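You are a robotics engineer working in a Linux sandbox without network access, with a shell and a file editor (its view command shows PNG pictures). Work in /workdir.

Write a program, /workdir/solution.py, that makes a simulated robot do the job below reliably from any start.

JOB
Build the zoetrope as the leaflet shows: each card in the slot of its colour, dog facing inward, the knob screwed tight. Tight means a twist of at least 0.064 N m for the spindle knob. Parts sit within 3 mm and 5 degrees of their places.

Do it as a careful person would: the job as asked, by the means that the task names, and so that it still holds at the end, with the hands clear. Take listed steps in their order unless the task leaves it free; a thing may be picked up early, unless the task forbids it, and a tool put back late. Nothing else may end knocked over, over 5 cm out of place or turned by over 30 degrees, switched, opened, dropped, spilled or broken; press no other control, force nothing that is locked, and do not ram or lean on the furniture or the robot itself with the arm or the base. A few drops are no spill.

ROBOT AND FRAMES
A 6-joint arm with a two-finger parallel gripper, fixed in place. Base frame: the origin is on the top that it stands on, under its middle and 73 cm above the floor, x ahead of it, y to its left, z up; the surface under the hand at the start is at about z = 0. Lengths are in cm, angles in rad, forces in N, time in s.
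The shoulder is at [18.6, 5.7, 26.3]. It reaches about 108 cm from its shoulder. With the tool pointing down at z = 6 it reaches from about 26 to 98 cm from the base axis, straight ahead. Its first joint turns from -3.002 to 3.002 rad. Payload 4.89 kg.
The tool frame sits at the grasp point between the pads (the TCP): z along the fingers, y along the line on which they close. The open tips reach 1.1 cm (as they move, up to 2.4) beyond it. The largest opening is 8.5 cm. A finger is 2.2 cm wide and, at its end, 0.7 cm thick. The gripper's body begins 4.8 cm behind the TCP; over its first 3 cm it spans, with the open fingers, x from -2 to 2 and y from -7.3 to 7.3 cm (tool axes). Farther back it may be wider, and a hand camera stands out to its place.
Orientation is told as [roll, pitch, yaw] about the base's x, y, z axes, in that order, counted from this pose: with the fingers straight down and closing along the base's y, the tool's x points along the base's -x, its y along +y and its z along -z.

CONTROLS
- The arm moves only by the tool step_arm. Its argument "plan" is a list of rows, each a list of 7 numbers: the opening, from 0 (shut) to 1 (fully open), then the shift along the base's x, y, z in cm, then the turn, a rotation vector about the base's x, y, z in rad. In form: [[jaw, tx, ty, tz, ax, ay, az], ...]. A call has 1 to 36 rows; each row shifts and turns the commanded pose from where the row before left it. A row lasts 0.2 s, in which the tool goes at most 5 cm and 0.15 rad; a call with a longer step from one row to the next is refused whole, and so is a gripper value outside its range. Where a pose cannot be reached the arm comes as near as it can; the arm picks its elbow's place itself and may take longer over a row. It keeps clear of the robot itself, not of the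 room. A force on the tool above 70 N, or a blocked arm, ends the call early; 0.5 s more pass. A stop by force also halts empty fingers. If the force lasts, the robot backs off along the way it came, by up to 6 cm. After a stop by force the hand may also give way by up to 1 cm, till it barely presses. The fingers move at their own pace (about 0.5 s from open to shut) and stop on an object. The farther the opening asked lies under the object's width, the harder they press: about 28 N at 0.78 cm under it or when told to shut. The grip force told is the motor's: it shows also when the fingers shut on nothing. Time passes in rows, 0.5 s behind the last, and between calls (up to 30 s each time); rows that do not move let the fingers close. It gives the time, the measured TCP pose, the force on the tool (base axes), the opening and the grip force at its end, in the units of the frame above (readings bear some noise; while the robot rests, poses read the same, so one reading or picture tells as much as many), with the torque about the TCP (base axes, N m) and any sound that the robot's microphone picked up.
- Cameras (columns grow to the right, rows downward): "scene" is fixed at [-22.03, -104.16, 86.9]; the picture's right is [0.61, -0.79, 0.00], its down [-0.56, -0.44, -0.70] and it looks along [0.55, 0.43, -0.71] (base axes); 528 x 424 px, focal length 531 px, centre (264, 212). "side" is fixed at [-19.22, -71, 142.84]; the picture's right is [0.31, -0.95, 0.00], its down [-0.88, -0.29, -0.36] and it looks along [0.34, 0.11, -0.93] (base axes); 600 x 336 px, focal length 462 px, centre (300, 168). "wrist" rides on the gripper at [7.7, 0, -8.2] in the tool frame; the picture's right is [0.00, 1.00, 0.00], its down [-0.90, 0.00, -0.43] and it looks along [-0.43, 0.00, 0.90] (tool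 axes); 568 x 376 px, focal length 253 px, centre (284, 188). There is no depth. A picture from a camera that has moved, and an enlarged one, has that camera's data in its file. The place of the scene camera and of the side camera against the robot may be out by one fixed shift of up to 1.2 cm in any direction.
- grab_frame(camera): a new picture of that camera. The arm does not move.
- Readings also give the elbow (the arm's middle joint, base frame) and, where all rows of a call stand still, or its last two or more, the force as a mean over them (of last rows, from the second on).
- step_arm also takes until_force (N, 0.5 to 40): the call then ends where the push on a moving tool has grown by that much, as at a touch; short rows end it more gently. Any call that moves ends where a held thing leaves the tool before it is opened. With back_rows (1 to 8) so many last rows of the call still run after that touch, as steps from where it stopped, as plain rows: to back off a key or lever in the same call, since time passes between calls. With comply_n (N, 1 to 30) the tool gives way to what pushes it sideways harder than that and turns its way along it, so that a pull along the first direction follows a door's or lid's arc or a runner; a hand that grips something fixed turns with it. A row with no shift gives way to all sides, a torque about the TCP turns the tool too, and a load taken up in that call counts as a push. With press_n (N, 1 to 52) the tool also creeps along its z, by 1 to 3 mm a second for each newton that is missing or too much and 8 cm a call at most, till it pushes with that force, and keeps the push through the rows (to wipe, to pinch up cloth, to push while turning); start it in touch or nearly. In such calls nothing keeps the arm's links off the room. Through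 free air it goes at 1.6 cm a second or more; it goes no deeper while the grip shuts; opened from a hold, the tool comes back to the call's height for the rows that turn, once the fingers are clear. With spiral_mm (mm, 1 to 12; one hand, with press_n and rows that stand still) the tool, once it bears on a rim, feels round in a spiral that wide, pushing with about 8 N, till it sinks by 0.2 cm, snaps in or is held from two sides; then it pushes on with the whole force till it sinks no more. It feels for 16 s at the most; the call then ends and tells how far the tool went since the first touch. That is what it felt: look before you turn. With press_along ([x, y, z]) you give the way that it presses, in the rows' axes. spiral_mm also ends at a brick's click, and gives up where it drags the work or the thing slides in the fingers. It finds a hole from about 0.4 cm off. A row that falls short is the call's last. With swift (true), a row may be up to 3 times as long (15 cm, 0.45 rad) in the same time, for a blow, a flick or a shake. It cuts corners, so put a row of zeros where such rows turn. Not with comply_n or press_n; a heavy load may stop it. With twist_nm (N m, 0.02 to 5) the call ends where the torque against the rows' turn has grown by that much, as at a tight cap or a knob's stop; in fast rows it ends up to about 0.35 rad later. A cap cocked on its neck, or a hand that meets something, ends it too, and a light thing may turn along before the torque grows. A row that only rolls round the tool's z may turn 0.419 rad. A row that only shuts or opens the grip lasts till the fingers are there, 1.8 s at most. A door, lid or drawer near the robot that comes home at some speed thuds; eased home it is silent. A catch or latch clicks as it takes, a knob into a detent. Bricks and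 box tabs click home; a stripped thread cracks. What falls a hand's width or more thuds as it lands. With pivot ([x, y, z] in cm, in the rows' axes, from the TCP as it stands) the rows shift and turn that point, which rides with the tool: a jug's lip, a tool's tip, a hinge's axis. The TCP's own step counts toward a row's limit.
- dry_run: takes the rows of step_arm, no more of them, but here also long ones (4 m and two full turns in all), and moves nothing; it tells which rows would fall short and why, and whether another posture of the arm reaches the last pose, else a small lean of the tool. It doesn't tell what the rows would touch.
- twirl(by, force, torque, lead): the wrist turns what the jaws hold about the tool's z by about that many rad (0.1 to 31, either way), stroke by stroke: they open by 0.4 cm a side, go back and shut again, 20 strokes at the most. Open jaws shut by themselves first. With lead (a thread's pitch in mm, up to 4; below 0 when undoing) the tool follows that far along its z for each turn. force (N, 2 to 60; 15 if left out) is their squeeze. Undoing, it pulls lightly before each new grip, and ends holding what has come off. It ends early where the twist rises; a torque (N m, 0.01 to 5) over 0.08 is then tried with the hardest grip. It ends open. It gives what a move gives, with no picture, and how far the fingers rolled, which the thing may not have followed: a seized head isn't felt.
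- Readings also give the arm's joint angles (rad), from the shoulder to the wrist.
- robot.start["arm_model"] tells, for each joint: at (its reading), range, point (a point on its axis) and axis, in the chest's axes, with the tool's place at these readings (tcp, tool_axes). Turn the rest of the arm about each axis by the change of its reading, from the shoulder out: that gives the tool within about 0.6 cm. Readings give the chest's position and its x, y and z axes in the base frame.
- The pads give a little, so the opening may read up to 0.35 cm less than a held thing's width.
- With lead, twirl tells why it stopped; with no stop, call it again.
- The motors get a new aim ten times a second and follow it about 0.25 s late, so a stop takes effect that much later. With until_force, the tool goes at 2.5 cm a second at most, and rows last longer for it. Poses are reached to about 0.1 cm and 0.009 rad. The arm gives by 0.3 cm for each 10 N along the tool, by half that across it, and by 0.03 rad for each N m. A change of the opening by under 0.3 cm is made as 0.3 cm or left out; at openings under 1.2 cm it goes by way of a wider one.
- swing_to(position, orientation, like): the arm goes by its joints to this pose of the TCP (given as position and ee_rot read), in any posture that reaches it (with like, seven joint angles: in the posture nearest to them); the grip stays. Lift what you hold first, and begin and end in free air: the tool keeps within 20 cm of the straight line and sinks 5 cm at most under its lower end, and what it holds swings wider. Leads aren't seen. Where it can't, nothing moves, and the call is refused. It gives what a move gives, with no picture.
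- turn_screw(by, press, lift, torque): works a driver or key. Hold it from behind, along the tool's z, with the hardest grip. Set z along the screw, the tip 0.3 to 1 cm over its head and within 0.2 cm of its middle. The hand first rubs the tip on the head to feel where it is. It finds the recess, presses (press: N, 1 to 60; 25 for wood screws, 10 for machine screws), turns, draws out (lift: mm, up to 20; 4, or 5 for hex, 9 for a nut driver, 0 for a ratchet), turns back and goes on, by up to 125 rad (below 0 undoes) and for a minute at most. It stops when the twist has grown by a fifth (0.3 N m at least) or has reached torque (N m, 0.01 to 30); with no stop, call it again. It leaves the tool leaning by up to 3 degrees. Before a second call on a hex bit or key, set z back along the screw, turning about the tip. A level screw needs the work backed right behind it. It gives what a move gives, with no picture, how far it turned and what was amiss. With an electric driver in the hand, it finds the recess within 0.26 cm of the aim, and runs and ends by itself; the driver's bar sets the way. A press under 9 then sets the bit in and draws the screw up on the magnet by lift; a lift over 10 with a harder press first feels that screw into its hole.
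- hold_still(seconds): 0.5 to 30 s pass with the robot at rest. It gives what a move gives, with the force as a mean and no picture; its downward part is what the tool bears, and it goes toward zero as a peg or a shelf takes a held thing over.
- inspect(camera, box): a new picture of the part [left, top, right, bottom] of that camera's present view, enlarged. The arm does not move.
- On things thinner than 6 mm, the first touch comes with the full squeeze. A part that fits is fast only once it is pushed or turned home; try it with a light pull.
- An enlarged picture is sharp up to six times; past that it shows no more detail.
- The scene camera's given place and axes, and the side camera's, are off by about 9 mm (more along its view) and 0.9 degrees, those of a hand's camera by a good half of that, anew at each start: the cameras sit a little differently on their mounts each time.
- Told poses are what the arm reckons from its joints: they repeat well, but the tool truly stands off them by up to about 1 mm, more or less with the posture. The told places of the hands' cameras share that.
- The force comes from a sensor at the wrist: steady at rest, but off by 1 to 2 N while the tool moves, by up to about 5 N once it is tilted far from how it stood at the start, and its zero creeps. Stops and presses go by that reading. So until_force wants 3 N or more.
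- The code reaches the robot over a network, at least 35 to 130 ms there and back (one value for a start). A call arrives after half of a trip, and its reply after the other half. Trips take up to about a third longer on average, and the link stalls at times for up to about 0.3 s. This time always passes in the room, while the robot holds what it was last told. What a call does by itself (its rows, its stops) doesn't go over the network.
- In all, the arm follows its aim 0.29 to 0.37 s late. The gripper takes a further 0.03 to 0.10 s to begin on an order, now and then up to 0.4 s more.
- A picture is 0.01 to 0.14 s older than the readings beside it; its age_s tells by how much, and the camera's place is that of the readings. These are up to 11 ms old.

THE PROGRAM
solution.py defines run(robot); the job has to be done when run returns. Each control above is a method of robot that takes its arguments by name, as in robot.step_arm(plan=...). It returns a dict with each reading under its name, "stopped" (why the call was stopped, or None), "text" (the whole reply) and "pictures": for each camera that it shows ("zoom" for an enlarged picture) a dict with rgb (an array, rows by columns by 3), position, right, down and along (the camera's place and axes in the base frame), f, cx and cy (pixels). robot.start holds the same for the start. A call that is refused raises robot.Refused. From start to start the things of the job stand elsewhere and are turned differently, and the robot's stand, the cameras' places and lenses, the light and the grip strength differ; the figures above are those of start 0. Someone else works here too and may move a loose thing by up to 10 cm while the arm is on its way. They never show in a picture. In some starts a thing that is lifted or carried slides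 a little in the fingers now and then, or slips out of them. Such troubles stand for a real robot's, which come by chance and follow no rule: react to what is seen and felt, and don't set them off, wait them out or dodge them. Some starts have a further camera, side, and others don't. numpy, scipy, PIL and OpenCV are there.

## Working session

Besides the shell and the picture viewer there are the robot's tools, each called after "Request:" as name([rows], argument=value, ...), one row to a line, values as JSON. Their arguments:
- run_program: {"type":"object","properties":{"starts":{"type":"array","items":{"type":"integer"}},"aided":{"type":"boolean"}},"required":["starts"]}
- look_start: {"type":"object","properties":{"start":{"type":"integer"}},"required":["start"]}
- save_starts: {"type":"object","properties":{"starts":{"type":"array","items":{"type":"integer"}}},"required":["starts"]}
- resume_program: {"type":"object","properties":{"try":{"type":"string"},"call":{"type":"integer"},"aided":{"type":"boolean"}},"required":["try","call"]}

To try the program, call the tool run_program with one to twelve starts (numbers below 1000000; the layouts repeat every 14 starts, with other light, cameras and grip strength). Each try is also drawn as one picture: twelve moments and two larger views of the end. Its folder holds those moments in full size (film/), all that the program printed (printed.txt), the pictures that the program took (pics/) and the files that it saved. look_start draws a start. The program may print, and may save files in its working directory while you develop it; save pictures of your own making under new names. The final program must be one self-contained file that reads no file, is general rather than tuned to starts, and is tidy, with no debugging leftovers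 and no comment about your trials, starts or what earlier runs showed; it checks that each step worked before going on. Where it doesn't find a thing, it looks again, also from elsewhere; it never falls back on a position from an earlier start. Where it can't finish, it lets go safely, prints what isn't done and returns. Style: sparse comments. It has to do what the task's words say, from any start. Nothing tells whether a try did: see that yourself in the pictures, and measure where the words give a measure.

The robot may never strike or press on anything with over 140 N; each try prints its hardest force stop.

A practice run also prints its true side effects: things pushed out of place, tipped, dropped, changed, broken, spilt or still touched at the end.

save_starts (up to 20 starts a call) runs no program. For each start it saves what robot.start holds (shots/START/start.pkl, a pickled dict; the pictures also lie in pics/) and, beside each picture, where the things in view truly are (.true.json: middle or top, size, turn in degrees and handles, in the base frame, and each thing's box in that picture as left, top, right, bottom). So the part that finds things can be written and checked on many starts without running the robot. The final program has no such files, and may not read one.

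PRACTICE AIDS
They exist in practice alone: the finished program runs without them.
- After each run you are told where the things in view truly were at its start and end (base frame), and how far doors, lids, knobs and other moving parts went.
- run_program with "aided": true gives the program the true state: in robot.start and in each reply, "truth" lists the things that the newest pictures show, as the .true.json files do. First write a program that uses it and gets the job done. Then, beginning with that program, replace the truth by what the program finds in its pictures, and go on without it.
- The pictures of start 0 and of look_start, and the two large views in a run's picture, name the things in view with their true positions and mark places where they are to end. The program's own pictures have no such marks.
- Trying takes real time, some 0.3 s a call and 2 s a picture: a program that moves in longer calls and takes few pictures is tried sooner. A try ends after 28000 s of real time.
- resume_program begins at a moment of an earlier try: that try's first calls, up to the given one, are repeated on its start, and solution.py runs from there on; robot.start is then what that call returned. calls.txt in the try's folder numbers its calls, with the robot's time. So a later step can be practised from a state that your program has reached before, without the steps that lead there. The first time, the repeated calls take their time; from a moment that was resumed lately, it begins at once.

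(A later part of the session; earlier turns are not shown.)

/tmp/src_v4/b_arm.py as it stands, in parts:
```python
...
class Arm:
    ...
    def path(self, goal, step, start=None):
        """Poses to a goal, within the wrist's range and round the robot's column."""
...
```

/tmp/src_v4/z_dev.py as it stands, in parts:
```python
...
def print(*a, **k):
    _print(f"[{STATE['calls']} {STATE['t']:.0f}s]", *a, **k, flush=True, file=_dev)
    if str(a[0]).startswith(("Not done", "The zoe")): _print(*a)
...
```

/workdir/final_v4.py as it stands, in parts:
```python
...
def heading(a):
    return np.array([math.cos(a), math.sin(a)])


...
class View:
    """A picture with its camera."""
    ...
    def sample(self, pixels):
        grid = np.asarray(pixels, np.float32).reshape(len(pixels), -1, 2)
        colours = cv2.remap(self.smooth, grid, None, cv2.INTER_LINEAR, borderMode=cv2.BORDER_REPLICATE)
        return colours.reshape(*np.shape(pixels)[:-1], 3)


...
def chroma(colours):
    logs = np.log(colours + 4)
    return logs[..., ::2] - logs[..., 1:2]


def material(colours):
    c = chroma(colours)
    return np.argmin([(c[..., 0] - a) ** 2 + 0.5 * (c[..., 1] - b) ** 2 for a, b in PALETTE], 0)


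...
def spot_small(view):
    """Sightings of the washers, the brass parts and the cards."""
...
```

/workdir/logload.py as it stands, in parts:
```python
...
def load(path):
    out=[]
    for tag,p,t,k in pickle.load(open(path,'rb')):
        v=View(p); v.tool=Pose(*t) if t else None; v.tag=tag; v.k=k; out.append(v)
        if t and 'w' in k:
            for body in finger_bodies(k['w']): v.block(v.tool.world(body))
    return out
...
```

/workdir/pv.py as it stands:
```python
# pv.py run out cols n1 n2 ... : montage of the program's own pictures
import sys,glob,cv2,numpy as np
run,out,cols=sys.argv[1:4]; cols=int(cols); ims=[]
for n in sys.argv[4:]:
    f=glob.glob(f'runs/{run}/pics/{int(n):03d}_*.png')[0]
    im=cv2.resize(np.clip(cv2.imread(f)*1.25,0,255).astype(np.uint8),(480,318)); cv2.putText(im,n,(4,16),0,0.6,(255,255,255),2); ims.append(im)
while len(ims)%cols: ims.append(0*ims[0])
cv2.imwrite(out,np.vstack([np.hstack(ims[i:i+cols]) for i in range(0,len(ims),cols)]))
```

View /tmp/a.png

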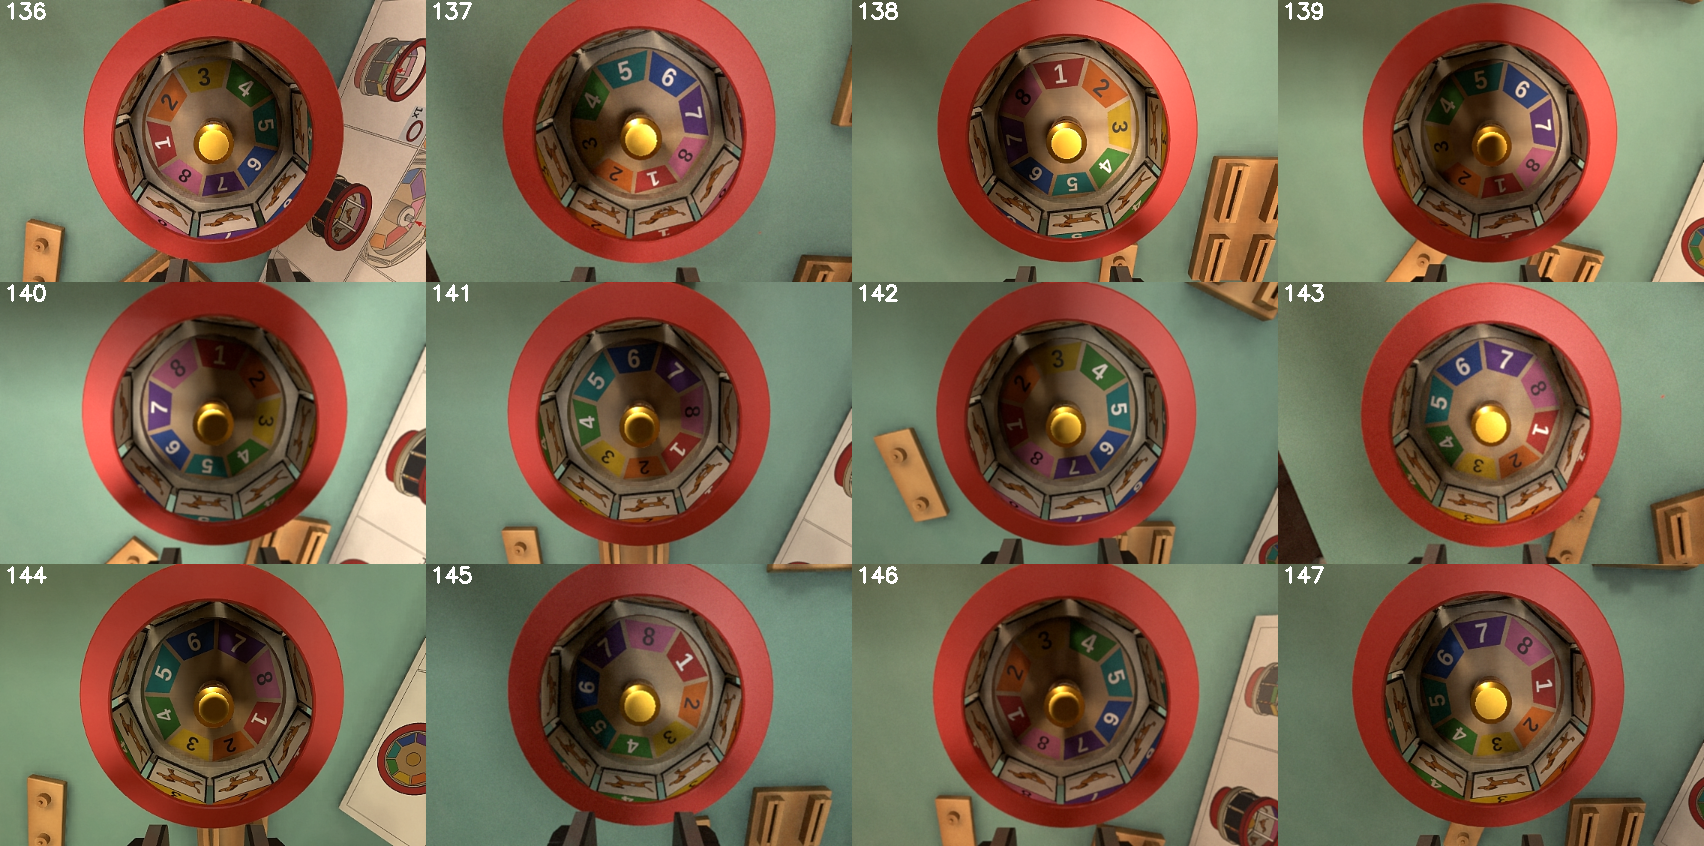

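Request:
run_program(starts=[148,149,150,151,152,153,154,155,156,157,158,159])

```text
start 148: the program ran to its end; ended at 1035 s after 777 calls; force stops 0; side effects: none; picture: runs/068_start148/film.png
truly, at the start (base frame, cm): zoetrope foot middle [11.7, -62.2, 4.1], turned -109.0 degrees; picture card middle [29.5, -45.3, 5.5], turned -92.0 degrees; picture card middle [32.4, -73.0, 5.5], turned -122.0 degrees; picture card middle [34.8, -37.5, 5.5], turned -92.0 degrees; picture card middle [32.5, -82.4, 5.5], turned -122.0 degrees; picture card middle [29.8, -37.3, 5.5], turned -92.0 degrees; picture card middle [36.7, -75.6, 5.5], turned -122.0 degrees; picture card middle [28.2, -79.8, 5.5], turned -122.0 degrees; picture card middle [34.5, -45.5, 5.5], turned -92.0 degrees; slotted turntable middle [22.8, -99.3, 1.4], turned -124.0 degrees; rim ring middle [36.5, -19.6, 0.7], turned 9.0 degrees; bearing collar middle [3.9, -41.8, 0.9], turned 28.0 degrees; nylon washer middle [11.8, -77.7, 2.3], turned 85.0 degrees; nylon washer middle [11.3, -83.3, 2.3], turned 85.0 degrees; spindle knob middle [23.6, -61.1, 1.2], turned 88.0 degrees; leaflet middle [52.8, -54.9, 13.3], turned -94.0 degrees
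truly, at the end (base frame, cm): zoetrope foot middle [11.7, -62.2, 4.1], turned -113.0 degrees; picture card middle [16.2, -67.2, 8.6], turned -137.0 degrees; picture card middle [11.4, -69.0, 8.6], turned 178.0 degrees; picture card middle [6.7, -66.9, 8.6], turned 133.0 degrees; picture card middle [4.8, -62.0, 8.6], turned 88.0 degrees; picture card middle [6.9, -57.3, 8.6], turned 43.0 degrees; picture card middle [11.8, -55.4, 8.6], turned -2.0 degrees; picture card middle [16.6, -57.6, 8.6], turned -47.0 degrees; picture card middle [18.4, -62.4, 8.6], turned -92.0 degrees; slotted turntable middle [11.6, -62.2, 5.5], turned -137.0 degrees; rim ring middle [11.6, -62.3, 12.3], turned -60.0 degrees; nylon washer middle [11.7, -62.2, 3.9], turned 79.0 degrees; nylon washer middle [11.6, -62.2, 7.0], turned 80.0 degrees; spindle knob middle [11.7, -62.2, 8.5], turned -42.0 degrees; peg block middle [11.5, -80.5, 1.3], turned -95.0 degrees; card rack middle [32.4, -77.7, 1.5], turned -121.0 degrees
The zoetrope is built.

start 149: the program ran to its end; ended at 1088 s after 819 calls; force stops 0; side effects: none; picture: runs/068_start149/film.png
truly, at the start (base frame, cm): zoetrope foot middle [18.7, -50.2, 4.1], turned 157.0 degrees; picture card middle [24.3, -33.6, 5.5], turned -91.0 degrees; picture card middle [33.0, -65.3, 5.5], turned -92.0 degrees; picture card middle [29.4, -25.8, 5.5], turned -91.0 degrees; picture card middle [37.8, -73.4, 5.5], turned -92.0 degrees; picture card middle [24.4, -25.6, 5.5], turned -91.0 degrees; picture card middle [38.0, -65.4, 5.5], turned -92.0 degrees; picture card middle [32.8, -73.3, 5.5], turned -92.0 degrees; picture card middle [29.3, -33.8, 5.5], turned -91.0 degrees; slotted turntable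 middle [10.5, -91.0, 1.4], turned 47.0 degrees; rim ring middle [10.8, -29.1, 0.7], turned 3.0 degrees; bearing collar middle [21.5, -64.3, 0.9], turned 163.0 degrees; nylon washer middle [13.4, -62.7, 2.3], turned 95.0 degrees; nylon washer middle [13.9, -68.2, 2.3], turned 95.0 degrees; spindle knob middle [37.4, -24.8, 1.2], turned -60.0 degrees
truly, at the end (base frame, cm): zoetrope foot middle [18.7, -50.2, 4.1], turned 153.0 degrees; picture card middle [24.6, -53.7, 8.6], turned -120.0 degrees; picture card middle [20.5, -56.8, 8.6], turned -165.0 degrees; picture card middle [15.3, -56.1, 8.6], turned 150.0 degrees; picture card middle [12.2, -52.0, 8.6], turned 105.0 degrees; picture card middle [12.8, -46.8, 8.6], turned 60.0 degrees; picture card middle [16.9, -43.6, 8.6], turned 15.0 degrees; picture card middle [22.2, -44.4, 8.6], turned -30.0 degrees; picture card middle [25.3, -48.5, 8.6], turned -75.0 degrees; slotted turntable middle [18.7, -50.2, 5.5], turned -120.0 degrees; rim ring middle [18.7, -50.2, 12.3], turned -57.0 degrees; bearing collar middle [18.7, -50.2, 2.9], turned -164.0 degrees; nylon washer middle [18.7, -50.2, 3.9], turned 79.0 degrees; nylon washer middle [18.7, -50.2, 7.0], turned 74.0 degrees; spindle knob middle [18.7, -50.2, 8.5], turned 130.0 degrees; peg block middle [13.6, -65.4, 1.3], turned -85.0 degrees
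  the purple card stopped 1.3 cm above its seat
  the purple card stopped 1.2 cm above its seat
The zoetrope is built.

start 150: the program ran to its end; ended at 812 s after 605 calls; force stops 0; side effects: none; picture: runs/068_start150/film.png
truly, at the start (base frame, cm): zoetrope foot middle [35.7, -44.2, 4.1], turned 175.0 degrees; picture card middle [29.5, -31.7, 5.5], turned -90.0 degrees; picture card middle [34.8, -62.1, 5.5], turned -120.0 degrees; picture card middle [34.5, -23.8, 5.5], turned -90.0 degrees; picture card middle [35.2, -71.5, 5.5], turned -120.0 degrees; picture card middle [29.5, -23.7, 5.5], turned -90.0 degrees; picture card middle [39.2, -64.6, 5.5], turned -120.0 degrees; picture card middle [30.9, -69.1, 5.5], turned -120.0 degrees; picture card middle [34.5, -31.8, 5.5], turned -90.0 degrees; slotted turntable middle [36.6, -88.9, 1.4], turned 113.0 degrees; rim ring middle [48.6, -16.9, 0.7], turned 87.0 degrees; bearing collar middle [23.2, -27.0, 0.9], turned 13.0 degrees; nylon washer middle [21.0, -62.8, 2.3], turned 91.0 degrees; nylon washer middle [21.1, -68.4, 2.3], turned 91.0 degrees; spindle knob middle [19.3, -47.2, 1.2], turned -45.0 degrees; leaflet middle [56.3, -49.2, 13.3], turned -86.0 degrees
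truly, at the end (base frame, cm): zoetrope foot middle [27.4, -43.5, 4.1], turned 176.0 degrees; picture card middle [29.5, -31.7, 5.5], turned -90.0 degrees; picture card middle [34.8, -62.1, 5.5], turned -120.0 degrees; picture card middle [34.5, -23.8, 5.5], turned -90.0 degrees; picture card middle [35.2, -71.5, 5.5], turned -120.0 degrees; picture card middle [29.5, -23.7, 5.5], turned -90.0 degrees; picture card middle [39.2, -64.6, 5.5], turned -120.0 degrees; picture card middle [30.9, -69.1, 5.5], turned -120.0 degrees; picture card middle [34.5, -31.8, 5.5], turned -90.0 degrees; slotted turntable middle [27.5, -43.5, 5.5], turned 97.0 degrees; rim ring middle [48.6, -16.9, 0.7], turned 87.0 degrees; bearing collar middle [27.4, -43.5, 2.9], turned -43.0 degrees; nylon washer middle [27.4, -43.4, 4.0], turned 96.0 degrees; nylon washer middle [27.5, -43.5, 7.1], turned 65.0 degrees; spindle knob middle [19.3, -47.2, 1.2], turned -45.0 degrees; peg block middle [21.1, -65.6, 1.3], turned -89.0 degrees
Trouble with the foot: the foot has moved
Trouble with the knob: the fingers met something on the way to the knob
Trouble with the knob: the fingers met something on the way to the knob
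Trouble with the knob: the fingers met something on the way to the knob
Trouble with the knob: the fingers met something on the way to the knob
Trouble with the knob: the knob is not to be made out from close by
Trouble with the knob: the fingers met something on the way to the knob
Trouble with the knob: the fingers met something on the way to the knob
Trouble with the knob: the fingers met something on the way to the knob
Not done: the knob, the red card, the orange card, the yellow card, the green card, the teal card, the blue card, the purple card, the pink card, the ring

start 151: the program ran to its end; ended at 1303 s after 933 calls; force stops 0; side effects: none; picture: runs/068_start151/film.png
truly, at the start (base frame, cm): zoetrope foot middle [16.3, -49.6, 4.1], turned 99.0 degrees; picture card middle [37.2, -47.6, 5.5], turned -94.0 degrees; picture card middle [36.4, -69.8, 5.5], turned -97.0 degrees; picture card middle [42.7, -39.9, 5.5], turned -94.0 degrees; picture card middle [40.5, -78.4, 5.5], turned -97.0 degrees; picture card middle [37.7, -39.6, 5.5], turned -94.0 degrees; picture card middle [41.4, -70.4, 5.5], turned -97.0 degrees; picture card middle [35.5, -77.8, 5.5], turned -97.0 degrees; picture card middle [42.2, -47.9, 5.5], turned -94.0 degrees; slotted turntable middle [20.8, -98.5, 1.4], turned -175.0 degrees; rim ring middle [51.6, -21.9, 0.7], turned -132.0 degrees; bearing collar middle [23.2, -64.0, 0.9], turned -110.0 degrees; nylon washer middle [10.5, -72.1, 2.3], turned 85.0 degrees; nylon washer middle [10.0, -77.7, 2.3], turned 85.0 degrees; spindle knob middle [27.5, -37.4, 1.2], turned -151.0 degrees; peg block middle [10.2, -74.9, 1.3], turned -95.0 degrees
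truly, at the end (base frame, cm): zoetrope foot middle [16.3, -49.6, 4.1], turned 96.0 degrees; picture card middle [15.8, -56.4, 8.6], turned 175.0 degrees; picture card middle [11.2, -54.0, 8.6], turned 130.0 degrees; picture card middle [9.5, -49.1, 8.6], turned 85.0 degrees; picture card middle [11.9, -44.5, 8.6], turned 40.0 degrees; picture card middle [16.8, -42.8, 8.6], turned -5.0 degrees; picture card middle [21.5, -45.2, 8.6], turned -50.0 degrees; picture card middle [23.1, -50.2, 8.6], turned -95.0 degrees; picture card middle [20.7, -54.8, 8.6], turned -140.0 degrees; slotted turntable middle [16.3, -49.6, 5.5], turned 175.0 degrees; rim ring middle [16.3, -49.6, 12.3], turned 166.0 degrees; bearing collar middle [16.3, -49.6, 2.9], turned -120.0 degrees; nylon washer middle [16.3, -49.7, 3.9], turned 83.0 degrees; nylon washer middle [16.3, -49.6, 7.0], turned 79.0 degrees; spindle knob middle [16.3, -49.6, 8.5], turned -8.0 degrees; peg block middle [10.2, -74.9, 1.3], turned -95.0 degrees
  the turntable stopped 3.1 cm above its seat
Trouble with the red card: it slipped out of the fingers
  the green card stopped 1.1 cm above its seat
The zoetrope is built.

start 152: the program ran to its end; ended at 1147 s after 833 calls; force stops 0; side effects: none; picture: runs/068_start152/film.png
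truly, at the start (base frame, cm): zoetrope foot middle [50.8, -31.4, 4.1], turned -49.0 degrees; picture card middle [44.1, -14.5, 5.5], turned -14.0 degrees; picture card middle [67.8, -25.0, 5.5], turned -50.0 degrees; picture card middle [37.6, -7.7, 5.5], turned -14.0 degrees; picture card middle [76.8, -27.8, 5.5], turned -50.0 degrees; picture card middle [36.3, -12.5, 5.5], turned -14.0 degrees; picture card middle [71.7, -21.7, 5.5], turned -50.0 degrees; picture card middle [73.0, -31.1, 5.5], turned -50.0 degrees; picture card middle [45.3, -9.7, 5.5], turned -14.0 degrees; slotted turntable middle [94.5, -46.1, 1.4], turned 64.0 degrees; rim ring middle [25.9, 7.9, 0.7], turned -79.0 degrees; bearing collar middle [34.9, -26.9, 0.9], turned -1.0 degrees; nylon washer middle [65.4, -38.7, 2.3], turned 127.0 degrees; nylon washer middle [68.8, -43.1, 2.3], turned 127.0 degrees; spindle knob middle [50.9, -5.3, 1.2], turned 123.0 degrees
truly, at the end (base frame, cm): zoetrope foot middle [50.8, -31.4, 4.1], turned -52.0 degrees; picture card middle [44.8, -28.2, 8.6], turned 62.0 degrees; picture card middle [48.8, -24.9, 8.6], turned 17.0 degrees; picture card middle [53.9, -25.3, 8.6], turned -28.0 degrees; picture card middle [57.3, -29.4, 8.6], turned -73.0 degrees; picture card middle [56.8, -34.5, 8.6], turned -118.0 degrees; picture card middle [52.8, -37.9, 8.6], turned -163.0 degrees; picture card middle [47.6, -37.3, 8.6], turned 152.0 degrees; picture card middle [44.3, -33.4, 8.6], turned 107.0 degrees; slotted turntable middle [50.8, -31.4, 5.5], turned 62.0 degrees; rim ring middle [50.7, -31.4, 12.3], turned -158.0 degrees; nylon washer middle [50.8, -31.4, 7.0], turned 119.0 degrees; spindle knob middle [50.8, -31.4, 8.5], turned -36.0 degrees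; peg block middle [67.1, -40.9, 1.3], turned -53.0 degrees; card rack middle [72.3, -26.5, 1.5], turned -49.0 degrees; card rack middle [40.8, -11.1, 1.5], turned -14.0 degrees
  the yellow card stopped 0.9 cm above its seat
  the yellow card stopped 1.2 cm above its seat
  the purple card stopped 1.1 cm above its seat
The zoetrope is built.

start 153: the program ran to its end; ended at 1192 s after 1063 calls; force stops 0; side effects: none; picture: runs/068_start153/film.png
truly, at the start (base frame, cm): zoetrope foot middle [64.4, -28.7, 4.1], turned -179.0 degrees; picture card middle [59.7, -10.0, 5.5], turned -50.0 degrees; picture card middle [80.8, -33.6, 5.5], turned -51.0 degrees; picture card middle [58.4, -0.6, 5.5], turned -50.0 degrees; picture card middle [89.7, -36.7, 5.5], turned -51.0 degrees; picture card middle [54.6, -3.8, 5.5], turned -50.0 degrees; picture card middle [84.7, -30.5, 5.5], turned -51.0 degrees; picture card middle [85.8, -39.8, 5.5], turned -51.0 degrees; picture card middle [63.5, -6.8, 5.5], turned -50.0 degrees; slotted turntable middle [96.4, -51.4, 1.4], turned -137.0 degrees; rim ring middle [44.0, 10.4, 0.7], turned -41.0 degrees; bearing collar middle [57.5, -18.8, 0.9], turned -140.0 degrees; nylon washer middle [71.3, -44.1, 2.3], turned 105.0 degrees; nylon washer middle [72.7, -49.5, 2.3], turned 105.0 degrees; spindle knob middle [74.1, -17.4, 1.2], turned 41.0 degrees; card rack middle [59.1, -5.3, 1.5], turned -50.0 degrees
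truly, at the end (base frame, cm): zoetrope foot middle [64.5, -28.7, 4.1], turned 179.0 degrees; picture card middle [70.8, -31.2, 8.6], turned -111.0 degrees; picture card middle [67.2, -34.9, 8.6], turned -156.0 degrees; picture card middle [61.9, -34.9, 8.6], turned 159.0 degrees; picture card middle [58.2, -31.5, 8.6], turned 114.0 degrees; picture card middle [58.1, -26.3, 8.6], turned 69.0 degrees; picture card middle [61.7, -22.5, 8.6], turned 24.0 degrees; picture card middle [66.9, -22.5, 8.6], turned -21.0 degrees; picture card middle [70.7, -26.0, 8.6], turned -66.0 degrees; slotted turntable middle [64.4, -28.7, 5.5], turned -111.0 degrees; rim ring middle [64.4, -28.9, 12.4], turned -47.0 degrees; bearing collar middle [64.5, -28.7, 2.9], turned -106.0 degrees; nylon washer middle [64.5, -28.7, 3.9], turned 125.0 degrees; nylon washer middle [64.4, -28.7, 7.0], turned 155.0 degrees; spindle knob middle [64.5, -28.7, 8.5], turned 124.0 degrees; peg block middle [72.0, -46.8, 1.3], turned -75.0 degrees
The zoetrope is built.

start 154: the program ran to its end; ended at 1089 s after 773 calls; force stops 0; side effects: none; picture: runs/068_start154/film.png
truly, at the start (base frame, cm): zoetrope foot middle [30.5, -55.3, 4.1], turned 112.0 degrees; picture card middle [34.9, -38.5, 5.5], turned -89.0 degrees; picture card middle [39.6, -68.7, 5.5], turned -90.0 degrees; picture card middle [39.7, -30.4, 5.5], turned -89.0 degrees; picture card middle [44.6, -76.7, 5.5], turned -90.0 degrees; picture card middle [34.7, -30.5, 5.5], turned -89.0 degrees; picture card middle [44.6, -68.7, 5.5], turned -90.0 degrees; picture card middle [39.6, -76.7, 5.5], turned -90.0 degrees; picture card middle [39.9, -38.4, 5.5], turned -89.0 degrees; slotted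 turntable middle [37.5, -93.0, 1.4], turned 8.0 degrees; rim ring middle [33.5, -13.5, 0.7], turned 114.0 degrees; bearing collar middle [17.6, -33.8, 0.9], turned -31.0 degrees; nylon washer middle [24.6, -74.5, 2.3], turned 55.0 degrees; nylon washer middle [21.4, -79.1, 2.3], turned 55.0 degrees; spindle knob middle [42.9, -60.7, 1.2], turned -108.0 degrees; card rack middle [37.3, -34.5, 1.5], turned -89.0 degrees
truly, at the end (base frame, cm): zoetrope foot middle [30.6, -55.3, 4.1], turned 109.0 degrees; picture card middle [29.8, -48.6, 8.6], turned 6.0 degrees; picture card middle [34.8, -50.0, 8.6], turned -39.0 degrees; picture card middle [37.2, -54.6, 8.6], turned -84.0 degrees; picture card middle [35.9, -59.6, 8.6], turned -129.0 degrees; picture card middle [31.3, -62.1, 8.6], turned -174.0 degrees; picture card middle [26.3, -60.7, 8.6], turned 141.0 degrees; picture card middle [23.8, -56.1, 8.6], turned 96.0 degrees; picture card middle [25.3, -51.1, 8.6], turned 51.0 degrees; slotted turntable middle [30.5, -55.3, 5.5], turned 6.0 degrees; rim ring middle [30.6, -55.2, 12.4], turned 94.0 degrees; nylon washer middle [30.6, -55.3, 3.9], turned 91.0 degrees; nylon washer middle [30.5, -55.3, 7.0], turned 95.0 degrees; spindle knob middle [30.6, -55.3, 8.5], turned 28.0 degrees; card rack middle [42.1, -72.7, 1.5], turned -90.0 degrees; leaflet middle [58.1, -58.7, 13.3], turned -91.0 degrees
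The zoetrope is built.

start 155: the program ran to its end; ended at 1083 s after 868 calls; force stops 0; side effects: none; picture: runs/068_start155/film.png
truly, at the start (base frame, cm): zoetrope foot middle [29.4, -48.2, 4.1], turned -11.0 degrees; picture card middle [24.7, -33.7, 5.5], turned -78.0 degrees; picture card middle [29.6, -64.4, 5.5], turned -77.0 degrees; picture card middle [27.9, -24.9, 5.5], turned -78.0 degrees; picture card middle [36.2, -71.0, 5.5], turned -77.0 degrees; picture card middle [23.0, -25.9, 5.5], turned -78.0 degrees; picture card middle [34.4, -63.2, 5.5], turned -77.0 degrees; picture card middle [31.4, -72.2, 5.5], turned -77.0 degrees; picture card middle [29.6, -32.7, 5.5], turned -78.0 degrees; slotted turntable middle [43.8, -89.9, 1.4], turned -118.0 degrees; rim ring middle [28.8, -7.1, 0.7], turned 178.0 degrees; bearing collar middle [45.5, -57.6, 0.9], turned -47.0 degrees; nylon washer middle [18.6, -66.2, 2.3], turned 102.0 degrees; nylon washer middle [19.8, -71.7, 2.3], turned 102.0 degrees; spindle knob middle [15.2, -59.5, 1.2], turned -63.0 degrees; leaflet middle [59.5, -50.9, 13.3], turned -91.0 degrees
truly, at the end (base frame, cm): zoetrope foot middle [29.4, -48.2, 4.1], turned -14.0 degrees; picture card middle [35.7, -50.7, 8.6], turned -111.0 degrees; picture card middle [32.1, -54.5, 8.6], turned -156.0 degrees; picture card middle [27.0, -54.6, 8.6], turned 159.0 degrees; picture card middle [23.2, -51.0, 8.6], turned 114.0 degrees; picture card middle [23.1, -45.8, 8.6], turned 69.0 degrees; picture card middle [26.6, -42.0, 8.6], turned 24.0 degrees; picture card middle [31.8, -41.9, 8.6], turned -21.0 degrees; picture card middle [35.6, -45.5, 8.6], turned -66.0 degrees; slotted turntable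 middle [29.4, -48.2, 5.5], turned -111.0 degrees; rim ring middle [29.3, -48.2, 12.3], turned -141.0 degrees; bearing collar middle [29.5, -48.3, 2.9], turned -103.0 degrees; nylon washer middle [29.4, -48.2, 3.9], turned 112.0 degrees; nylon washer middle [29.4, -48.2, 7.0], turned 112.0 degrees; spindle knob middle [29.4, -48.2, 8.5], turned 96.0 degrees; card rack middle [32.9, -67.7, 1.5], turned -77.0 degrees
Trouble with the turntable: the jaws shut to 0.0 cm, which is not the turntable
The zoetrope is built.

start 156: the program ran to its end; ended at 1132 s after 750 calls; force stops 0; side effects: none; picture: runs/068_start156/film.png
truly, at the start (base frame, cm): zoetrope foot middle [51.8, -19.1, 4.1], turned -39.0 degrees; picture card middle [49.6, -0.8, 5.5], turned -59.0 degrees; picture card middle [68.0, -24.5, 5.5], turned -39.0 degrees; picture card middle [49.8, 8.6, 5.5], turned -59.0 degrees; picture card middle [77.4, -25.7, 5.5], turned -39.0 degrees; picture card middle [45.5, 6.1, 5.5], turned -59.0 degrees; picture card middle [71.1, -20.6, 5.5], turned -39.0 degrees; picture card middle [74.2, -29.6, 5.5], turned -39.0 degrees; picture card middle [53.9, 1.8, 5.5], turned -59.0 degrees; slotted turntable middle [90.3, -39.2, 1.4], turned 166.0 degrees; rim ring middle [29.2, 17.0, 0.7], turned 136.0 degrees; bearing collar middle [57.4, -5.3, 0.9], turned -129.0 degrees; nylon washer middle [44.4, -35.2, 2.3], turned 154.0 degrees; nylon washer middle [49.4, -37.6, 2.3], turned 154.0 degrees; spindle knob middle [63.8, -13.0, 1.2], turned 37.0 degrees; card rack middle [49.7, 3.9, 1.5], turned -59.0 degrees
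truly, at the end (base frame, cm): zoetrope foot middle [51.8, -19.1, 4.1], turned -44.0 degrees; picture card middle [49.0, -25.3, 8.6], turned 156.0 degrees; picture card middle [45.4, -21.6, 8.6], turned 111.0 degrees; picture card middle [45.5, -16.3, 8.6], turned 66.0 degrees; picture card middle [49.3, -12.8, 8.6], turned 21.0 degrees; picture card middle [54.4, -12.9, 8.6], turned -24.0 degrees; picture card middle [58.1, -16.6, 8.6], turned -69.0 degrees; picture card middle [58.0, -21.8, 8.6], turned -114.0 degrees; picture card middle [54.2, -25.5, 8.6], turned -159.0 degrees; slotted turntable middle [51.8, -19.1, 5.5], turned 156.0 degrees; rim ring middle [51.8, -19.1, 12.4], turned 129.0 degrees; bearing collar middle [51.8, -19.1, 2.9], turned 25.0 degrees; nylon washer middle [51.8, -19.1, 7.0], turned 153.0 degrees; nylon washer middle [51.7, -19.1, 3.9], turned 148.0 degrees; spindle knob middle [51.8, -19.1, 8.5], turned 134.0 degrees; peg block middle [46.9, -36.4, 1.3], turned -26.0 degrees
Trouble with the collar: the jaws shut to 0.0 cm, which is not the collar
The zoetrope is built.

start 157: the program ran to its end; ended at 1095 s after 751 calls; force stops 0; side effects: none; picture: runs/068_start157/film.png
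truly, at the start (base frame, cm): zoetrope foot middle [12.9, -57.1, 4.1], turned 100.0 degrees; picture card middle [32.7, -44.8, 5.5], turned -97.0 degrees; picture card middle [32.0, -72.7, 5.5], turned -77.0 degrees; picture card middle [38.6, -37.4, 5.5], turned -97.0 degrees; picture card middle [38.7, -79.3, 5.5], turned -77.0 degrees; picture card middle [33.6, -36.8, 5.5], turned -97.0 degrees; picture card middle [36.9, -71.5, 5.5], turned -77.0 degrees; picture card middle [33.8, -80.5, 5.5], turned -77.0 degrees; picture card middle [37.7, -45.4, 5.5], turned -97.0 degrees; slotted turntable middle [15.7, -91.9, 1.4], turned 37.0 degrees; rim ring middle [42.8, -17.2, 0.7], turned 55.0 degrees; bearing collar middle [32.7, -58.7, 0.9], turned -113.0 degrees; nylon washer middle [21.3, -69.5, 2.3], turned 75.0 degrees; nylon washer middle [19.8, -74.9, 2.3], turned 75.0 degrees; spindle knob middle [25.0, -38.0, 1.2], turned -55.0 degrees; peg block middle [20.6, -72.2, 1.3], turned -105.0 degrees
truly, at the end (base frame, cm): zoetrope foot middle [12.9, -57.1, 4.1], turned 97.0 degrees; picture card middle [9.7, -51.1, 8.6], turned 29.0 degrees; picture card middle [14.8, -50.6, 8.6], turned -16.0 degrees; picture card middle [18.8, -53.9, 8.6], turned -61.0 degrees; picture card middle [19.5, -59.0, 8.6], turned -106.0 degrees; picture card middle [16.2, -63.0, 8.6], turned -151.0 degrees; picture card middle [11.0, -63.6, 8.6], turned 164.0 degrees; picture card middle [7.0, -60.3, 8.6], turned 119.0 degrees; picture card middle [6.4, -55.1, 8.6], turned 74.0 degrees; slotted turntable middle [12.9, -57.1, 5.5], turned 29.0 degrees; rim ring middle [13.0, -57.1, 12.3], turned 4.0 degrees; bearing collar middle [12.9, -57.1, 2.9], turned -153.0 degrees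; nylon washer middle [12.9, -57.1, 3.9], turned 57.0 degrees; nylon washer middle [12.9, -57.1, 7.0], turned 64.0 degrees; spindle knob middle [12.9, -57.1, 8.5], turned 25.0 degrees; peg block middle [20.6, -72.2, 1.3], turned -105.0 degrees
  the green card stopped 0.9 cm above its seat
Trouble with the pink card: it slipped out of the fingers
The zoetrope is built.

start 158: the program ran to its end; ended at 1178 s after 827 calls; force stops 0; side effects: none; picture: runs/068_start158/film.png
truly, at the start (base frame, cm): zoetrope foot middle [56.7, -14.7, 4.1], turned -78.0 degrees; picture card middle [40.8, -1.5, 5.5], turned -21.0 degrees; picture card middle [71.3, -23.8, 5.5], turned -29.0 degrees; picture card middle [35.0, 6.0, 5.5], turned -21.0 degrees; picture card middle [80.7, -23.3, 5.5], turned -29.0 degrees; picture card middle [33.3, 1.3, 5.5], turned -21.0 degrees; picture card middle [73.7, -19.4, 5.5], turned -29.0 degrees; picture card middle [78.3, -27.7, 5.5], turned -29.0 degrees; picture card middle [42.5, 3.2, 5.5], turned -21.0 degrees; slotted turntable middle [89.4, -44.3, 1.4], turned -74.0 degrees; rim ring middle [23.7, 15.5, 0.7], turned 52.0 degrees; bearing collar middle [71.9, -11.2, 0.9], turned -49.0 degrees; nylon washer middle [56.8, -37.2, 2.3], turned 135.0 degrees; nylon washer middle [60.8, -41.1, 2.3], turned 135.0 degrees; spindle knob middle [50.0, 10.5, 1.2], turned 114.0 degrees; leaflet middle [68.1, 12.9, 13.3], turned -46.0 degrees
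truly, at the end (base frame, cm): zoetrope foot middle [56.7, -14.6, 4.1], turned -81.0 degrees; picture card middle [63.1, -12.5, 8.6], turned -72.0 degrees; picture card middle [62.7, -17.7, 8.6], turned -117.0 degrees; picture card middle [58.8, -21.0, 8.6], turned -162.0 degrees; picture card middle [53.6, -20.7, 8.6], turned 153.0 degrees; picture card middle [50.2, -16.8, 8.6], turned 108.0 degrees; picture card middle [50.6, -11.6, 8.6], turned 63.0 degrees; picture card middle [54.5, -8.1, 8.6], turned 18.0 degrees; picture card middle [59.8, -8.6, 8.6], turned -27.0 degrees; slotted turntable middle [56.7, -14.6, 5.5], turned -72.0 degrees; rim ring middle [56.7, -14.7, 12.3], turned 67.0 degrees; nylon washer middle [56.7, -14.6, 3.9], turned 147.0 degrees; nylon washer middle [56.7, -14.6, 7.0], turned 150.0 degrees; spindle knob middle [56.7, -14.6, 8.5], turned -146.0 degrees; card rack middle [76.1, -23.5, 1.5], turned -29.0 degrees; peg block middle [58.8, -39.2, 1.3], turned -45.0 degrees
The zoetrope is built.

start 159: the program ran to its end; ended at 1715 s after 1218 calls; force stops 0; side effects: none; picture: runs/068_start159/film.png
truly, at the start (base frame, cm): zoetrope foot middle [16.0, -54.8, 4.1], turned -55.0 degrees; picture card middle [29.3, -42.8, 5.5], turned -93.0 degrees; picture card middle [29.9, -70.2, 5.5], turned -93.0 degrees; picture card middle [34.7, -35.1, 5.5], turned -93.0 degrees; picture card middle [34.5, -78.4, 5.5], turned -93.0 degrees; picture card middle [29.7, -34.8, 5.5], turned -93.0 degrees; picture card middle [34.8, -70.4, 5.5], turned -93.0 degrees; picture card middle [29.5, -78.2, 5.5], turned -93.0 degrees; picture card middle [34.3, -43.1, 5.5], turned -93.0 degrees; slotted turntable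 middle [14.7, -96.6, 1.4], turned -53.0 degrees; rim ring middle [31.8, -17.6, 0.7], turned -143.0 degrees; bearing collar middle [31.0, -62.7, 0.9], turned 107.0 degrees; nylon washer middle [21.4, -72.4, 2.3], turned 93.0 degrees; nylon washer middle [21.7, -78.0, 2.3], turned 93.0 degrees; spindle knob middle [31.7, -53.6, 1.2], turned -14.0 degrees; card rack middle [32.0, -38.9, 1.5], turned -93.0 degrees
truly, at the end (base frame, cm): zoetrope foot middle [16.0, -54.8, 4.1], turned -55.0 degrees; picture card middle [29.3, -42.8, 5.5], turned -93.0 degrees; picture card middle [29.9, -70.2, 5.5], turned -93.0 degrees; picture card middle [34.7, -35.1, 5.5], turned -93.0 degrees; picture card middle [34.5, -78.4, 5.5], turned -93.0 degrees; picture card middle [29.7, -34.8, 5.5], turned -93.0 degrees; picture card middle [34.8, -70.4, 5.5], turned -93.0 degrees; picture card middle [29.5, -78.2, 5.5], turned -93.0 degrees; picture card middle [34.3, -43.1, 5.5], turned -93.0 degrees; slotted turntable middle [16.0, -54.8, 5.5], turned -54.0 degrees; rim ring middle [31.8, -17.6, 0.7], turned -143.0 degrees; nylon washer middle [21.7, -78.0, 2.3], turned 93.0 degrees; spindle knob middle [31.7, -53.6, 1.2], turned -14.0 degrees; peg block middle [21.5, -75.2, 1.3], turned -87.0 degrees; card rack middle [32.0, -38.9, 1.5], turned -93.0 degrees; card rack middle [32.2, -74.3, 1.5], turned -93.0 degrees
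Trouble with the second washer: the washer is not where it seemed to be
Trouble with the second washer: the washer is not where it seemed to be
Trouble with the second washer: the washer is not where it seemed to be
Trouble with the second washer: the washer is not where it seemed to be
Trouble with the second washer: the washer is not where it seemed to be
Trouble with the second washer: the washer is not where it seemed to be
Trouble with the second washer: the washer is not where it seemed to be
Trouble with the second washer: the washer is not where it seemed to be
Not done: the second washer, the knob, the red card, the orange card, the yellow card, the green card, the teal card, the blue card, the purple card, the pink card, the ring
```

```bash
cd /workdir && cat > pl.py <<'E'
import glob,json,numpy as np,os,sys
for f in sorted(glob.glob(f'/workdir/runs/{sys.argv[1]}/pics/*.json'),key=lambda f:int(os.path.basename(f).split('_')[0])):
    n=int(os.path.basename(f).split('_')[0]); j=json.load(open(f))
    if 'position' in j and int(sys.argv[2])<=n<=int(sys.argv[3]): print(os.path.basename(f)[:-5].replace('_wrist','w').replace('_zoom','z'),*np.round(j['position']).astype(int).tolist(),end='; ')
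print()
E
python pl.py 068_start159 40 400 | cut -c1-2600; echo; python pl.py 068_start150 280 400
```

```text
042z 20 -45 38; 047z 21 -55 21; 053z 17 -61 21; 057w 21 -61 42; 061w 22 -50 42; 064w 11 -49 42; 068w 10 -60 42; 069_scene 6 -50 56; 070_side 7 -68 150; 073w 30 -46 30; 079z 27 -60 16; 084w 30 -55 30; 087w 38 -66 30; 088z 38 -66 30; 092w 30 -55 30; 093z 30 -55 30; 096w 25 -68 30; 097z 25 -68 30; 103z 30 -55 16; 120z 17 -47 21; 121z 17 -47 21; 140z 17 -47 25; 141z 17 -47 25; 144w 21 -65 30; 148z 17 -66 18; 159z 16 -47 20; 160z 16 -47 20; 174z 17 -47 25; 175z 17 -47 25; 181w 19 -81 30; 198z 17 -101 22; 210z 18 -59 23; 231z 17 -47 25; 232z 17 -47 25; 235w 22 -70 30; 238w 15 -82 30; 242w 21 -61 42; 245w 22 -50 42; 248w 11 -49 42; 251w 10 -60 42; 252_scene 6 -50 56; 253_side 7 -68 150; 256w 22 -70 30; 259w 15 -81 30; 263w 21 -61 42; 266w 22 -50 42; 269w 11 -49 42; 272w 10 -60 42; 273_scene 6 -50 56; 274_side 7 -68 150; 277w 21 -70 30; 280w 15 -82 30; 284w 21 -61 42; 287w 22 -50 42; 290w 11 -49 42; 293w 10 -60 42; 294_scene 6 -50 56; 295_side 7 -68 150; 298w 22 -70 30; 301w 15 -82 30; 305w 21 -60 42; 308w 22 -50 42; 311w 11 -49 42; 314w 10 -60 42; 315_scene 6 -50 56; 316_side 7 -68 150; 319w 22 -70 30; 322w 15 -82 30; 325w 21 -61 42; 329w 22 -50 42; 332w 11 -49 42; 335w 10 -60 42; 336_scene 6 -50 56; 337_side 7 -68 150; 340w 22 -70 30; 343w 15 -81 30; 348z 16 -47 25; 349z 16 -47 25; 352z 9 -58 25; 353z 9 -58 25; 356w 21 -61 42; 359w 22 -50 42; 362w 11 -49 42; 365w 10 -60 42; 366_scene 6 -50 56; 367_side 7 -68 150; 370w 21 -70 30; 373w 15 -82 30; 376w 21 -61 42; 379w 22 -50 42; 383w 11 -49 42; 386w 10 -60 42; 387_scene 6 -50 56; 388_side 7 -68 150; 391w 22 -70 30; 394w 15 -82 30; 397w 21 -61 42; 400w 22 -50 42; 

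284z 26 -36 25; 285z 26 -36 25; 288w 19 -40 30; 292z 11 -46 17; 306w 22 -19 30; 309w 16 -31 30; 312w 19 -40 30; 316z 13 -42 17; 332w 19 -40 30; 336z 23 -41 17; 340w 19 -40 30; 343w 26 -51 30; 344z 26 -51 30; 347w 19 -40 30; 348z 19 -40 30; 352w 12 -51 30; 353z 12 -51 30; 357z 19 -39 17; 372w 19 -40 30; 375w 26 -51 30; 376z 26 -51 30; 379w 19 -40 30; 380z 19 -40 30; 383w 12 -51 30; 384z 12 -51 30; 389z 26 -44 17; 393w 19 -40 30; 396w 26 -51 30; 397z 26 -51 30; 400w 19 -40 30; 
```

View /workdir/runs/068_start150/film.png

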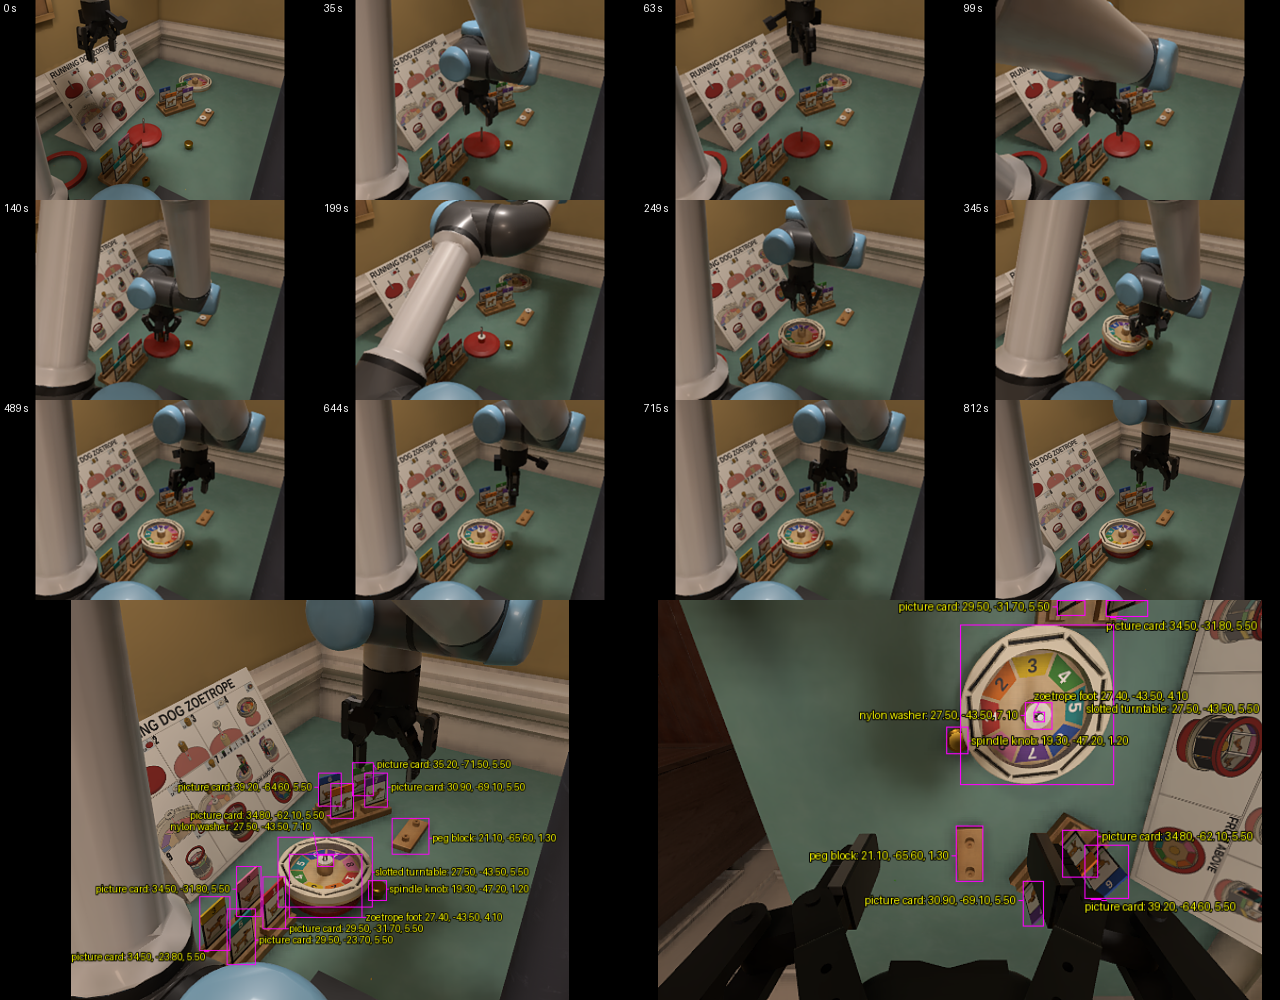

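```bash
cd /workdir && python pv.py 068_start159 /tmp/a.png 3 235 238 144 84 87 92; sed -n 120,128p src/d_parts.py; grep -n "PROFILES = " -A4 src/d_parts.py
```

```text
            return box(*sides, (-margin, CARD_TALL + margin))
        return drum(self.radius + margin, -margin, self.tall + margin)


COLOUR_NAMES = ("red", "orange", "yellow", "green", "teal", "blue", "purple", "pink")
COLLAR = Part("collar", collar_shape, near_collar_shape, 1.2, 1.8, 2.4, 0.3)
WASHER = Part("washer", washer_shape, shaded_washer_shape, 1.3, 0.3, 2.6, -0.25, 2.1)
TURNTABLE = Part("turntable", sector_shape, sector_shape, 7.95, 2.0, 2.8, 1.0)
KNOB = Part("knob", knob_shape, near_knob_shape, 1.5, 2.4, 2.95, 0.8)
132:PROFILES = {COLLAR: [(1.195, 0.03), (1.195, 1.8)], KNOB: [(1.11, 0.0), (1.475, 1.15), (1.475, 2.175), (1.09, 2.4)]}
133-FOOT_TOP, COLLAR_TOP, TURNTABLE_SEAT, HUB_TOP, KNOB_SEAT, RING_SEAT = 2.0, 3.8, 4.1, 6.9, 7.25, 11.65
```

View /tmp/a.png

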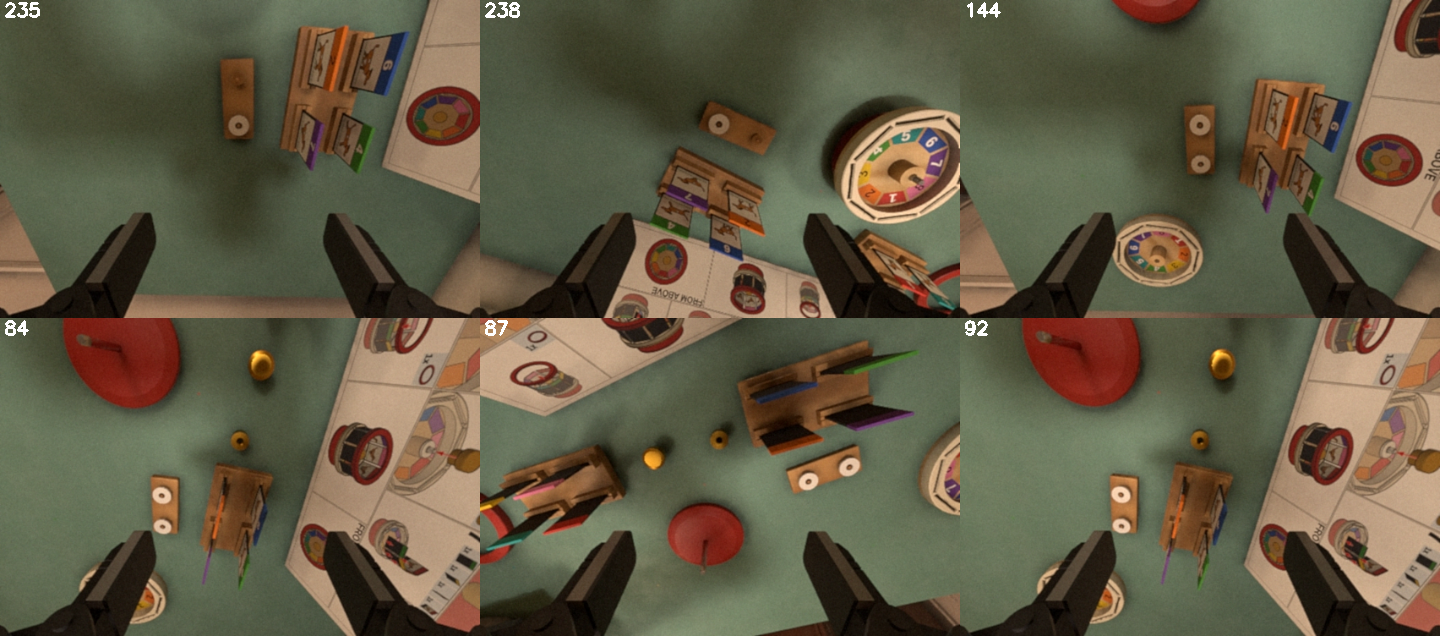

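```bash
cd /workdir && cat > /tmp/t3.py <<'E'
import sys,json,glob,cv2,numpy as np
sys.path.insert(0,'/workdir')
import final_v4 as S
np.set_printoptions(precision=2,suppress=True)
def view(run,n):
    f=glob.glob(f'runs/{run}/pics/{n:03d}_*.json')[0]
    j=json.load(open(f)); j['rgb']=cv2.imread(f[:-4]+'png')[...,::-1].copy(); return S.View(j)
if __name__=='__main__':
  for n,(u,v) in ((235,(238,126)),(238,(239,124)),(144,(240,125)),(144,(240,164)),(84,(162,177))):
    V=view('068_start159',n); k=V.size[0]/480; c=np.array([u,v])*k
    def at(r): return np.median(V.sample(np.array([c+r*S.heading(a) for a in np.arange(16)*.39])[None])[0],0)
    w,o=at(8),at(17)
    print(n,w,S.chroma(w),S.material(w),'| around',o,S.chroma(o),S.material(o),'| median',np.median(V.smooth.reshape(-1,3),0),S.chroma(np.median(V.smooth.reshape(-1,3),0)), len(S.spot_small(V)[S.WASHER]))
E
python /tmp/t3.py
```

```text
235 [105.79  81.33  58.19] [ 0.25 -0.32] 10 | around [59.42 36.86 15.9 ] [ 0.44 -0.72] 11 | median [64.43 67.88 51.26] [-0.05 -0.26] 0
238 [105.73  81.45  58.01] [ 0.25 -0.32] 10 | around [63.58 41.2  17.26] [ 0.4  -0.75] 11 | median [65.1  68.28 51.3 ] [-0.04 -0.27] 0
144 [121.58  94.93  68.97] [ 0.24 -0.3 ] 9 | around [75.93 45.23 21.27] [ 0.48 -0.67] 11 | median [70.5  72.96 55.29] [-0.03 -0.26] 1
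144 [113.27  87.04  62.6 ] [ 0.25 -0.31] 10 | around [50.64 38.58 19.22] [ 0.25 -0.61] 10 | median [70.5  72.96 55.29] [-0.03 -0.26] 1
84 [189.14 159.55 133.38] [ 0.17 -0.17] 9 | around [137.05  90.42  52.99] [ 0.4 -0.5] 10 | median [80.19 78.79 60.19] [ 0.02 -0.25] 1
```

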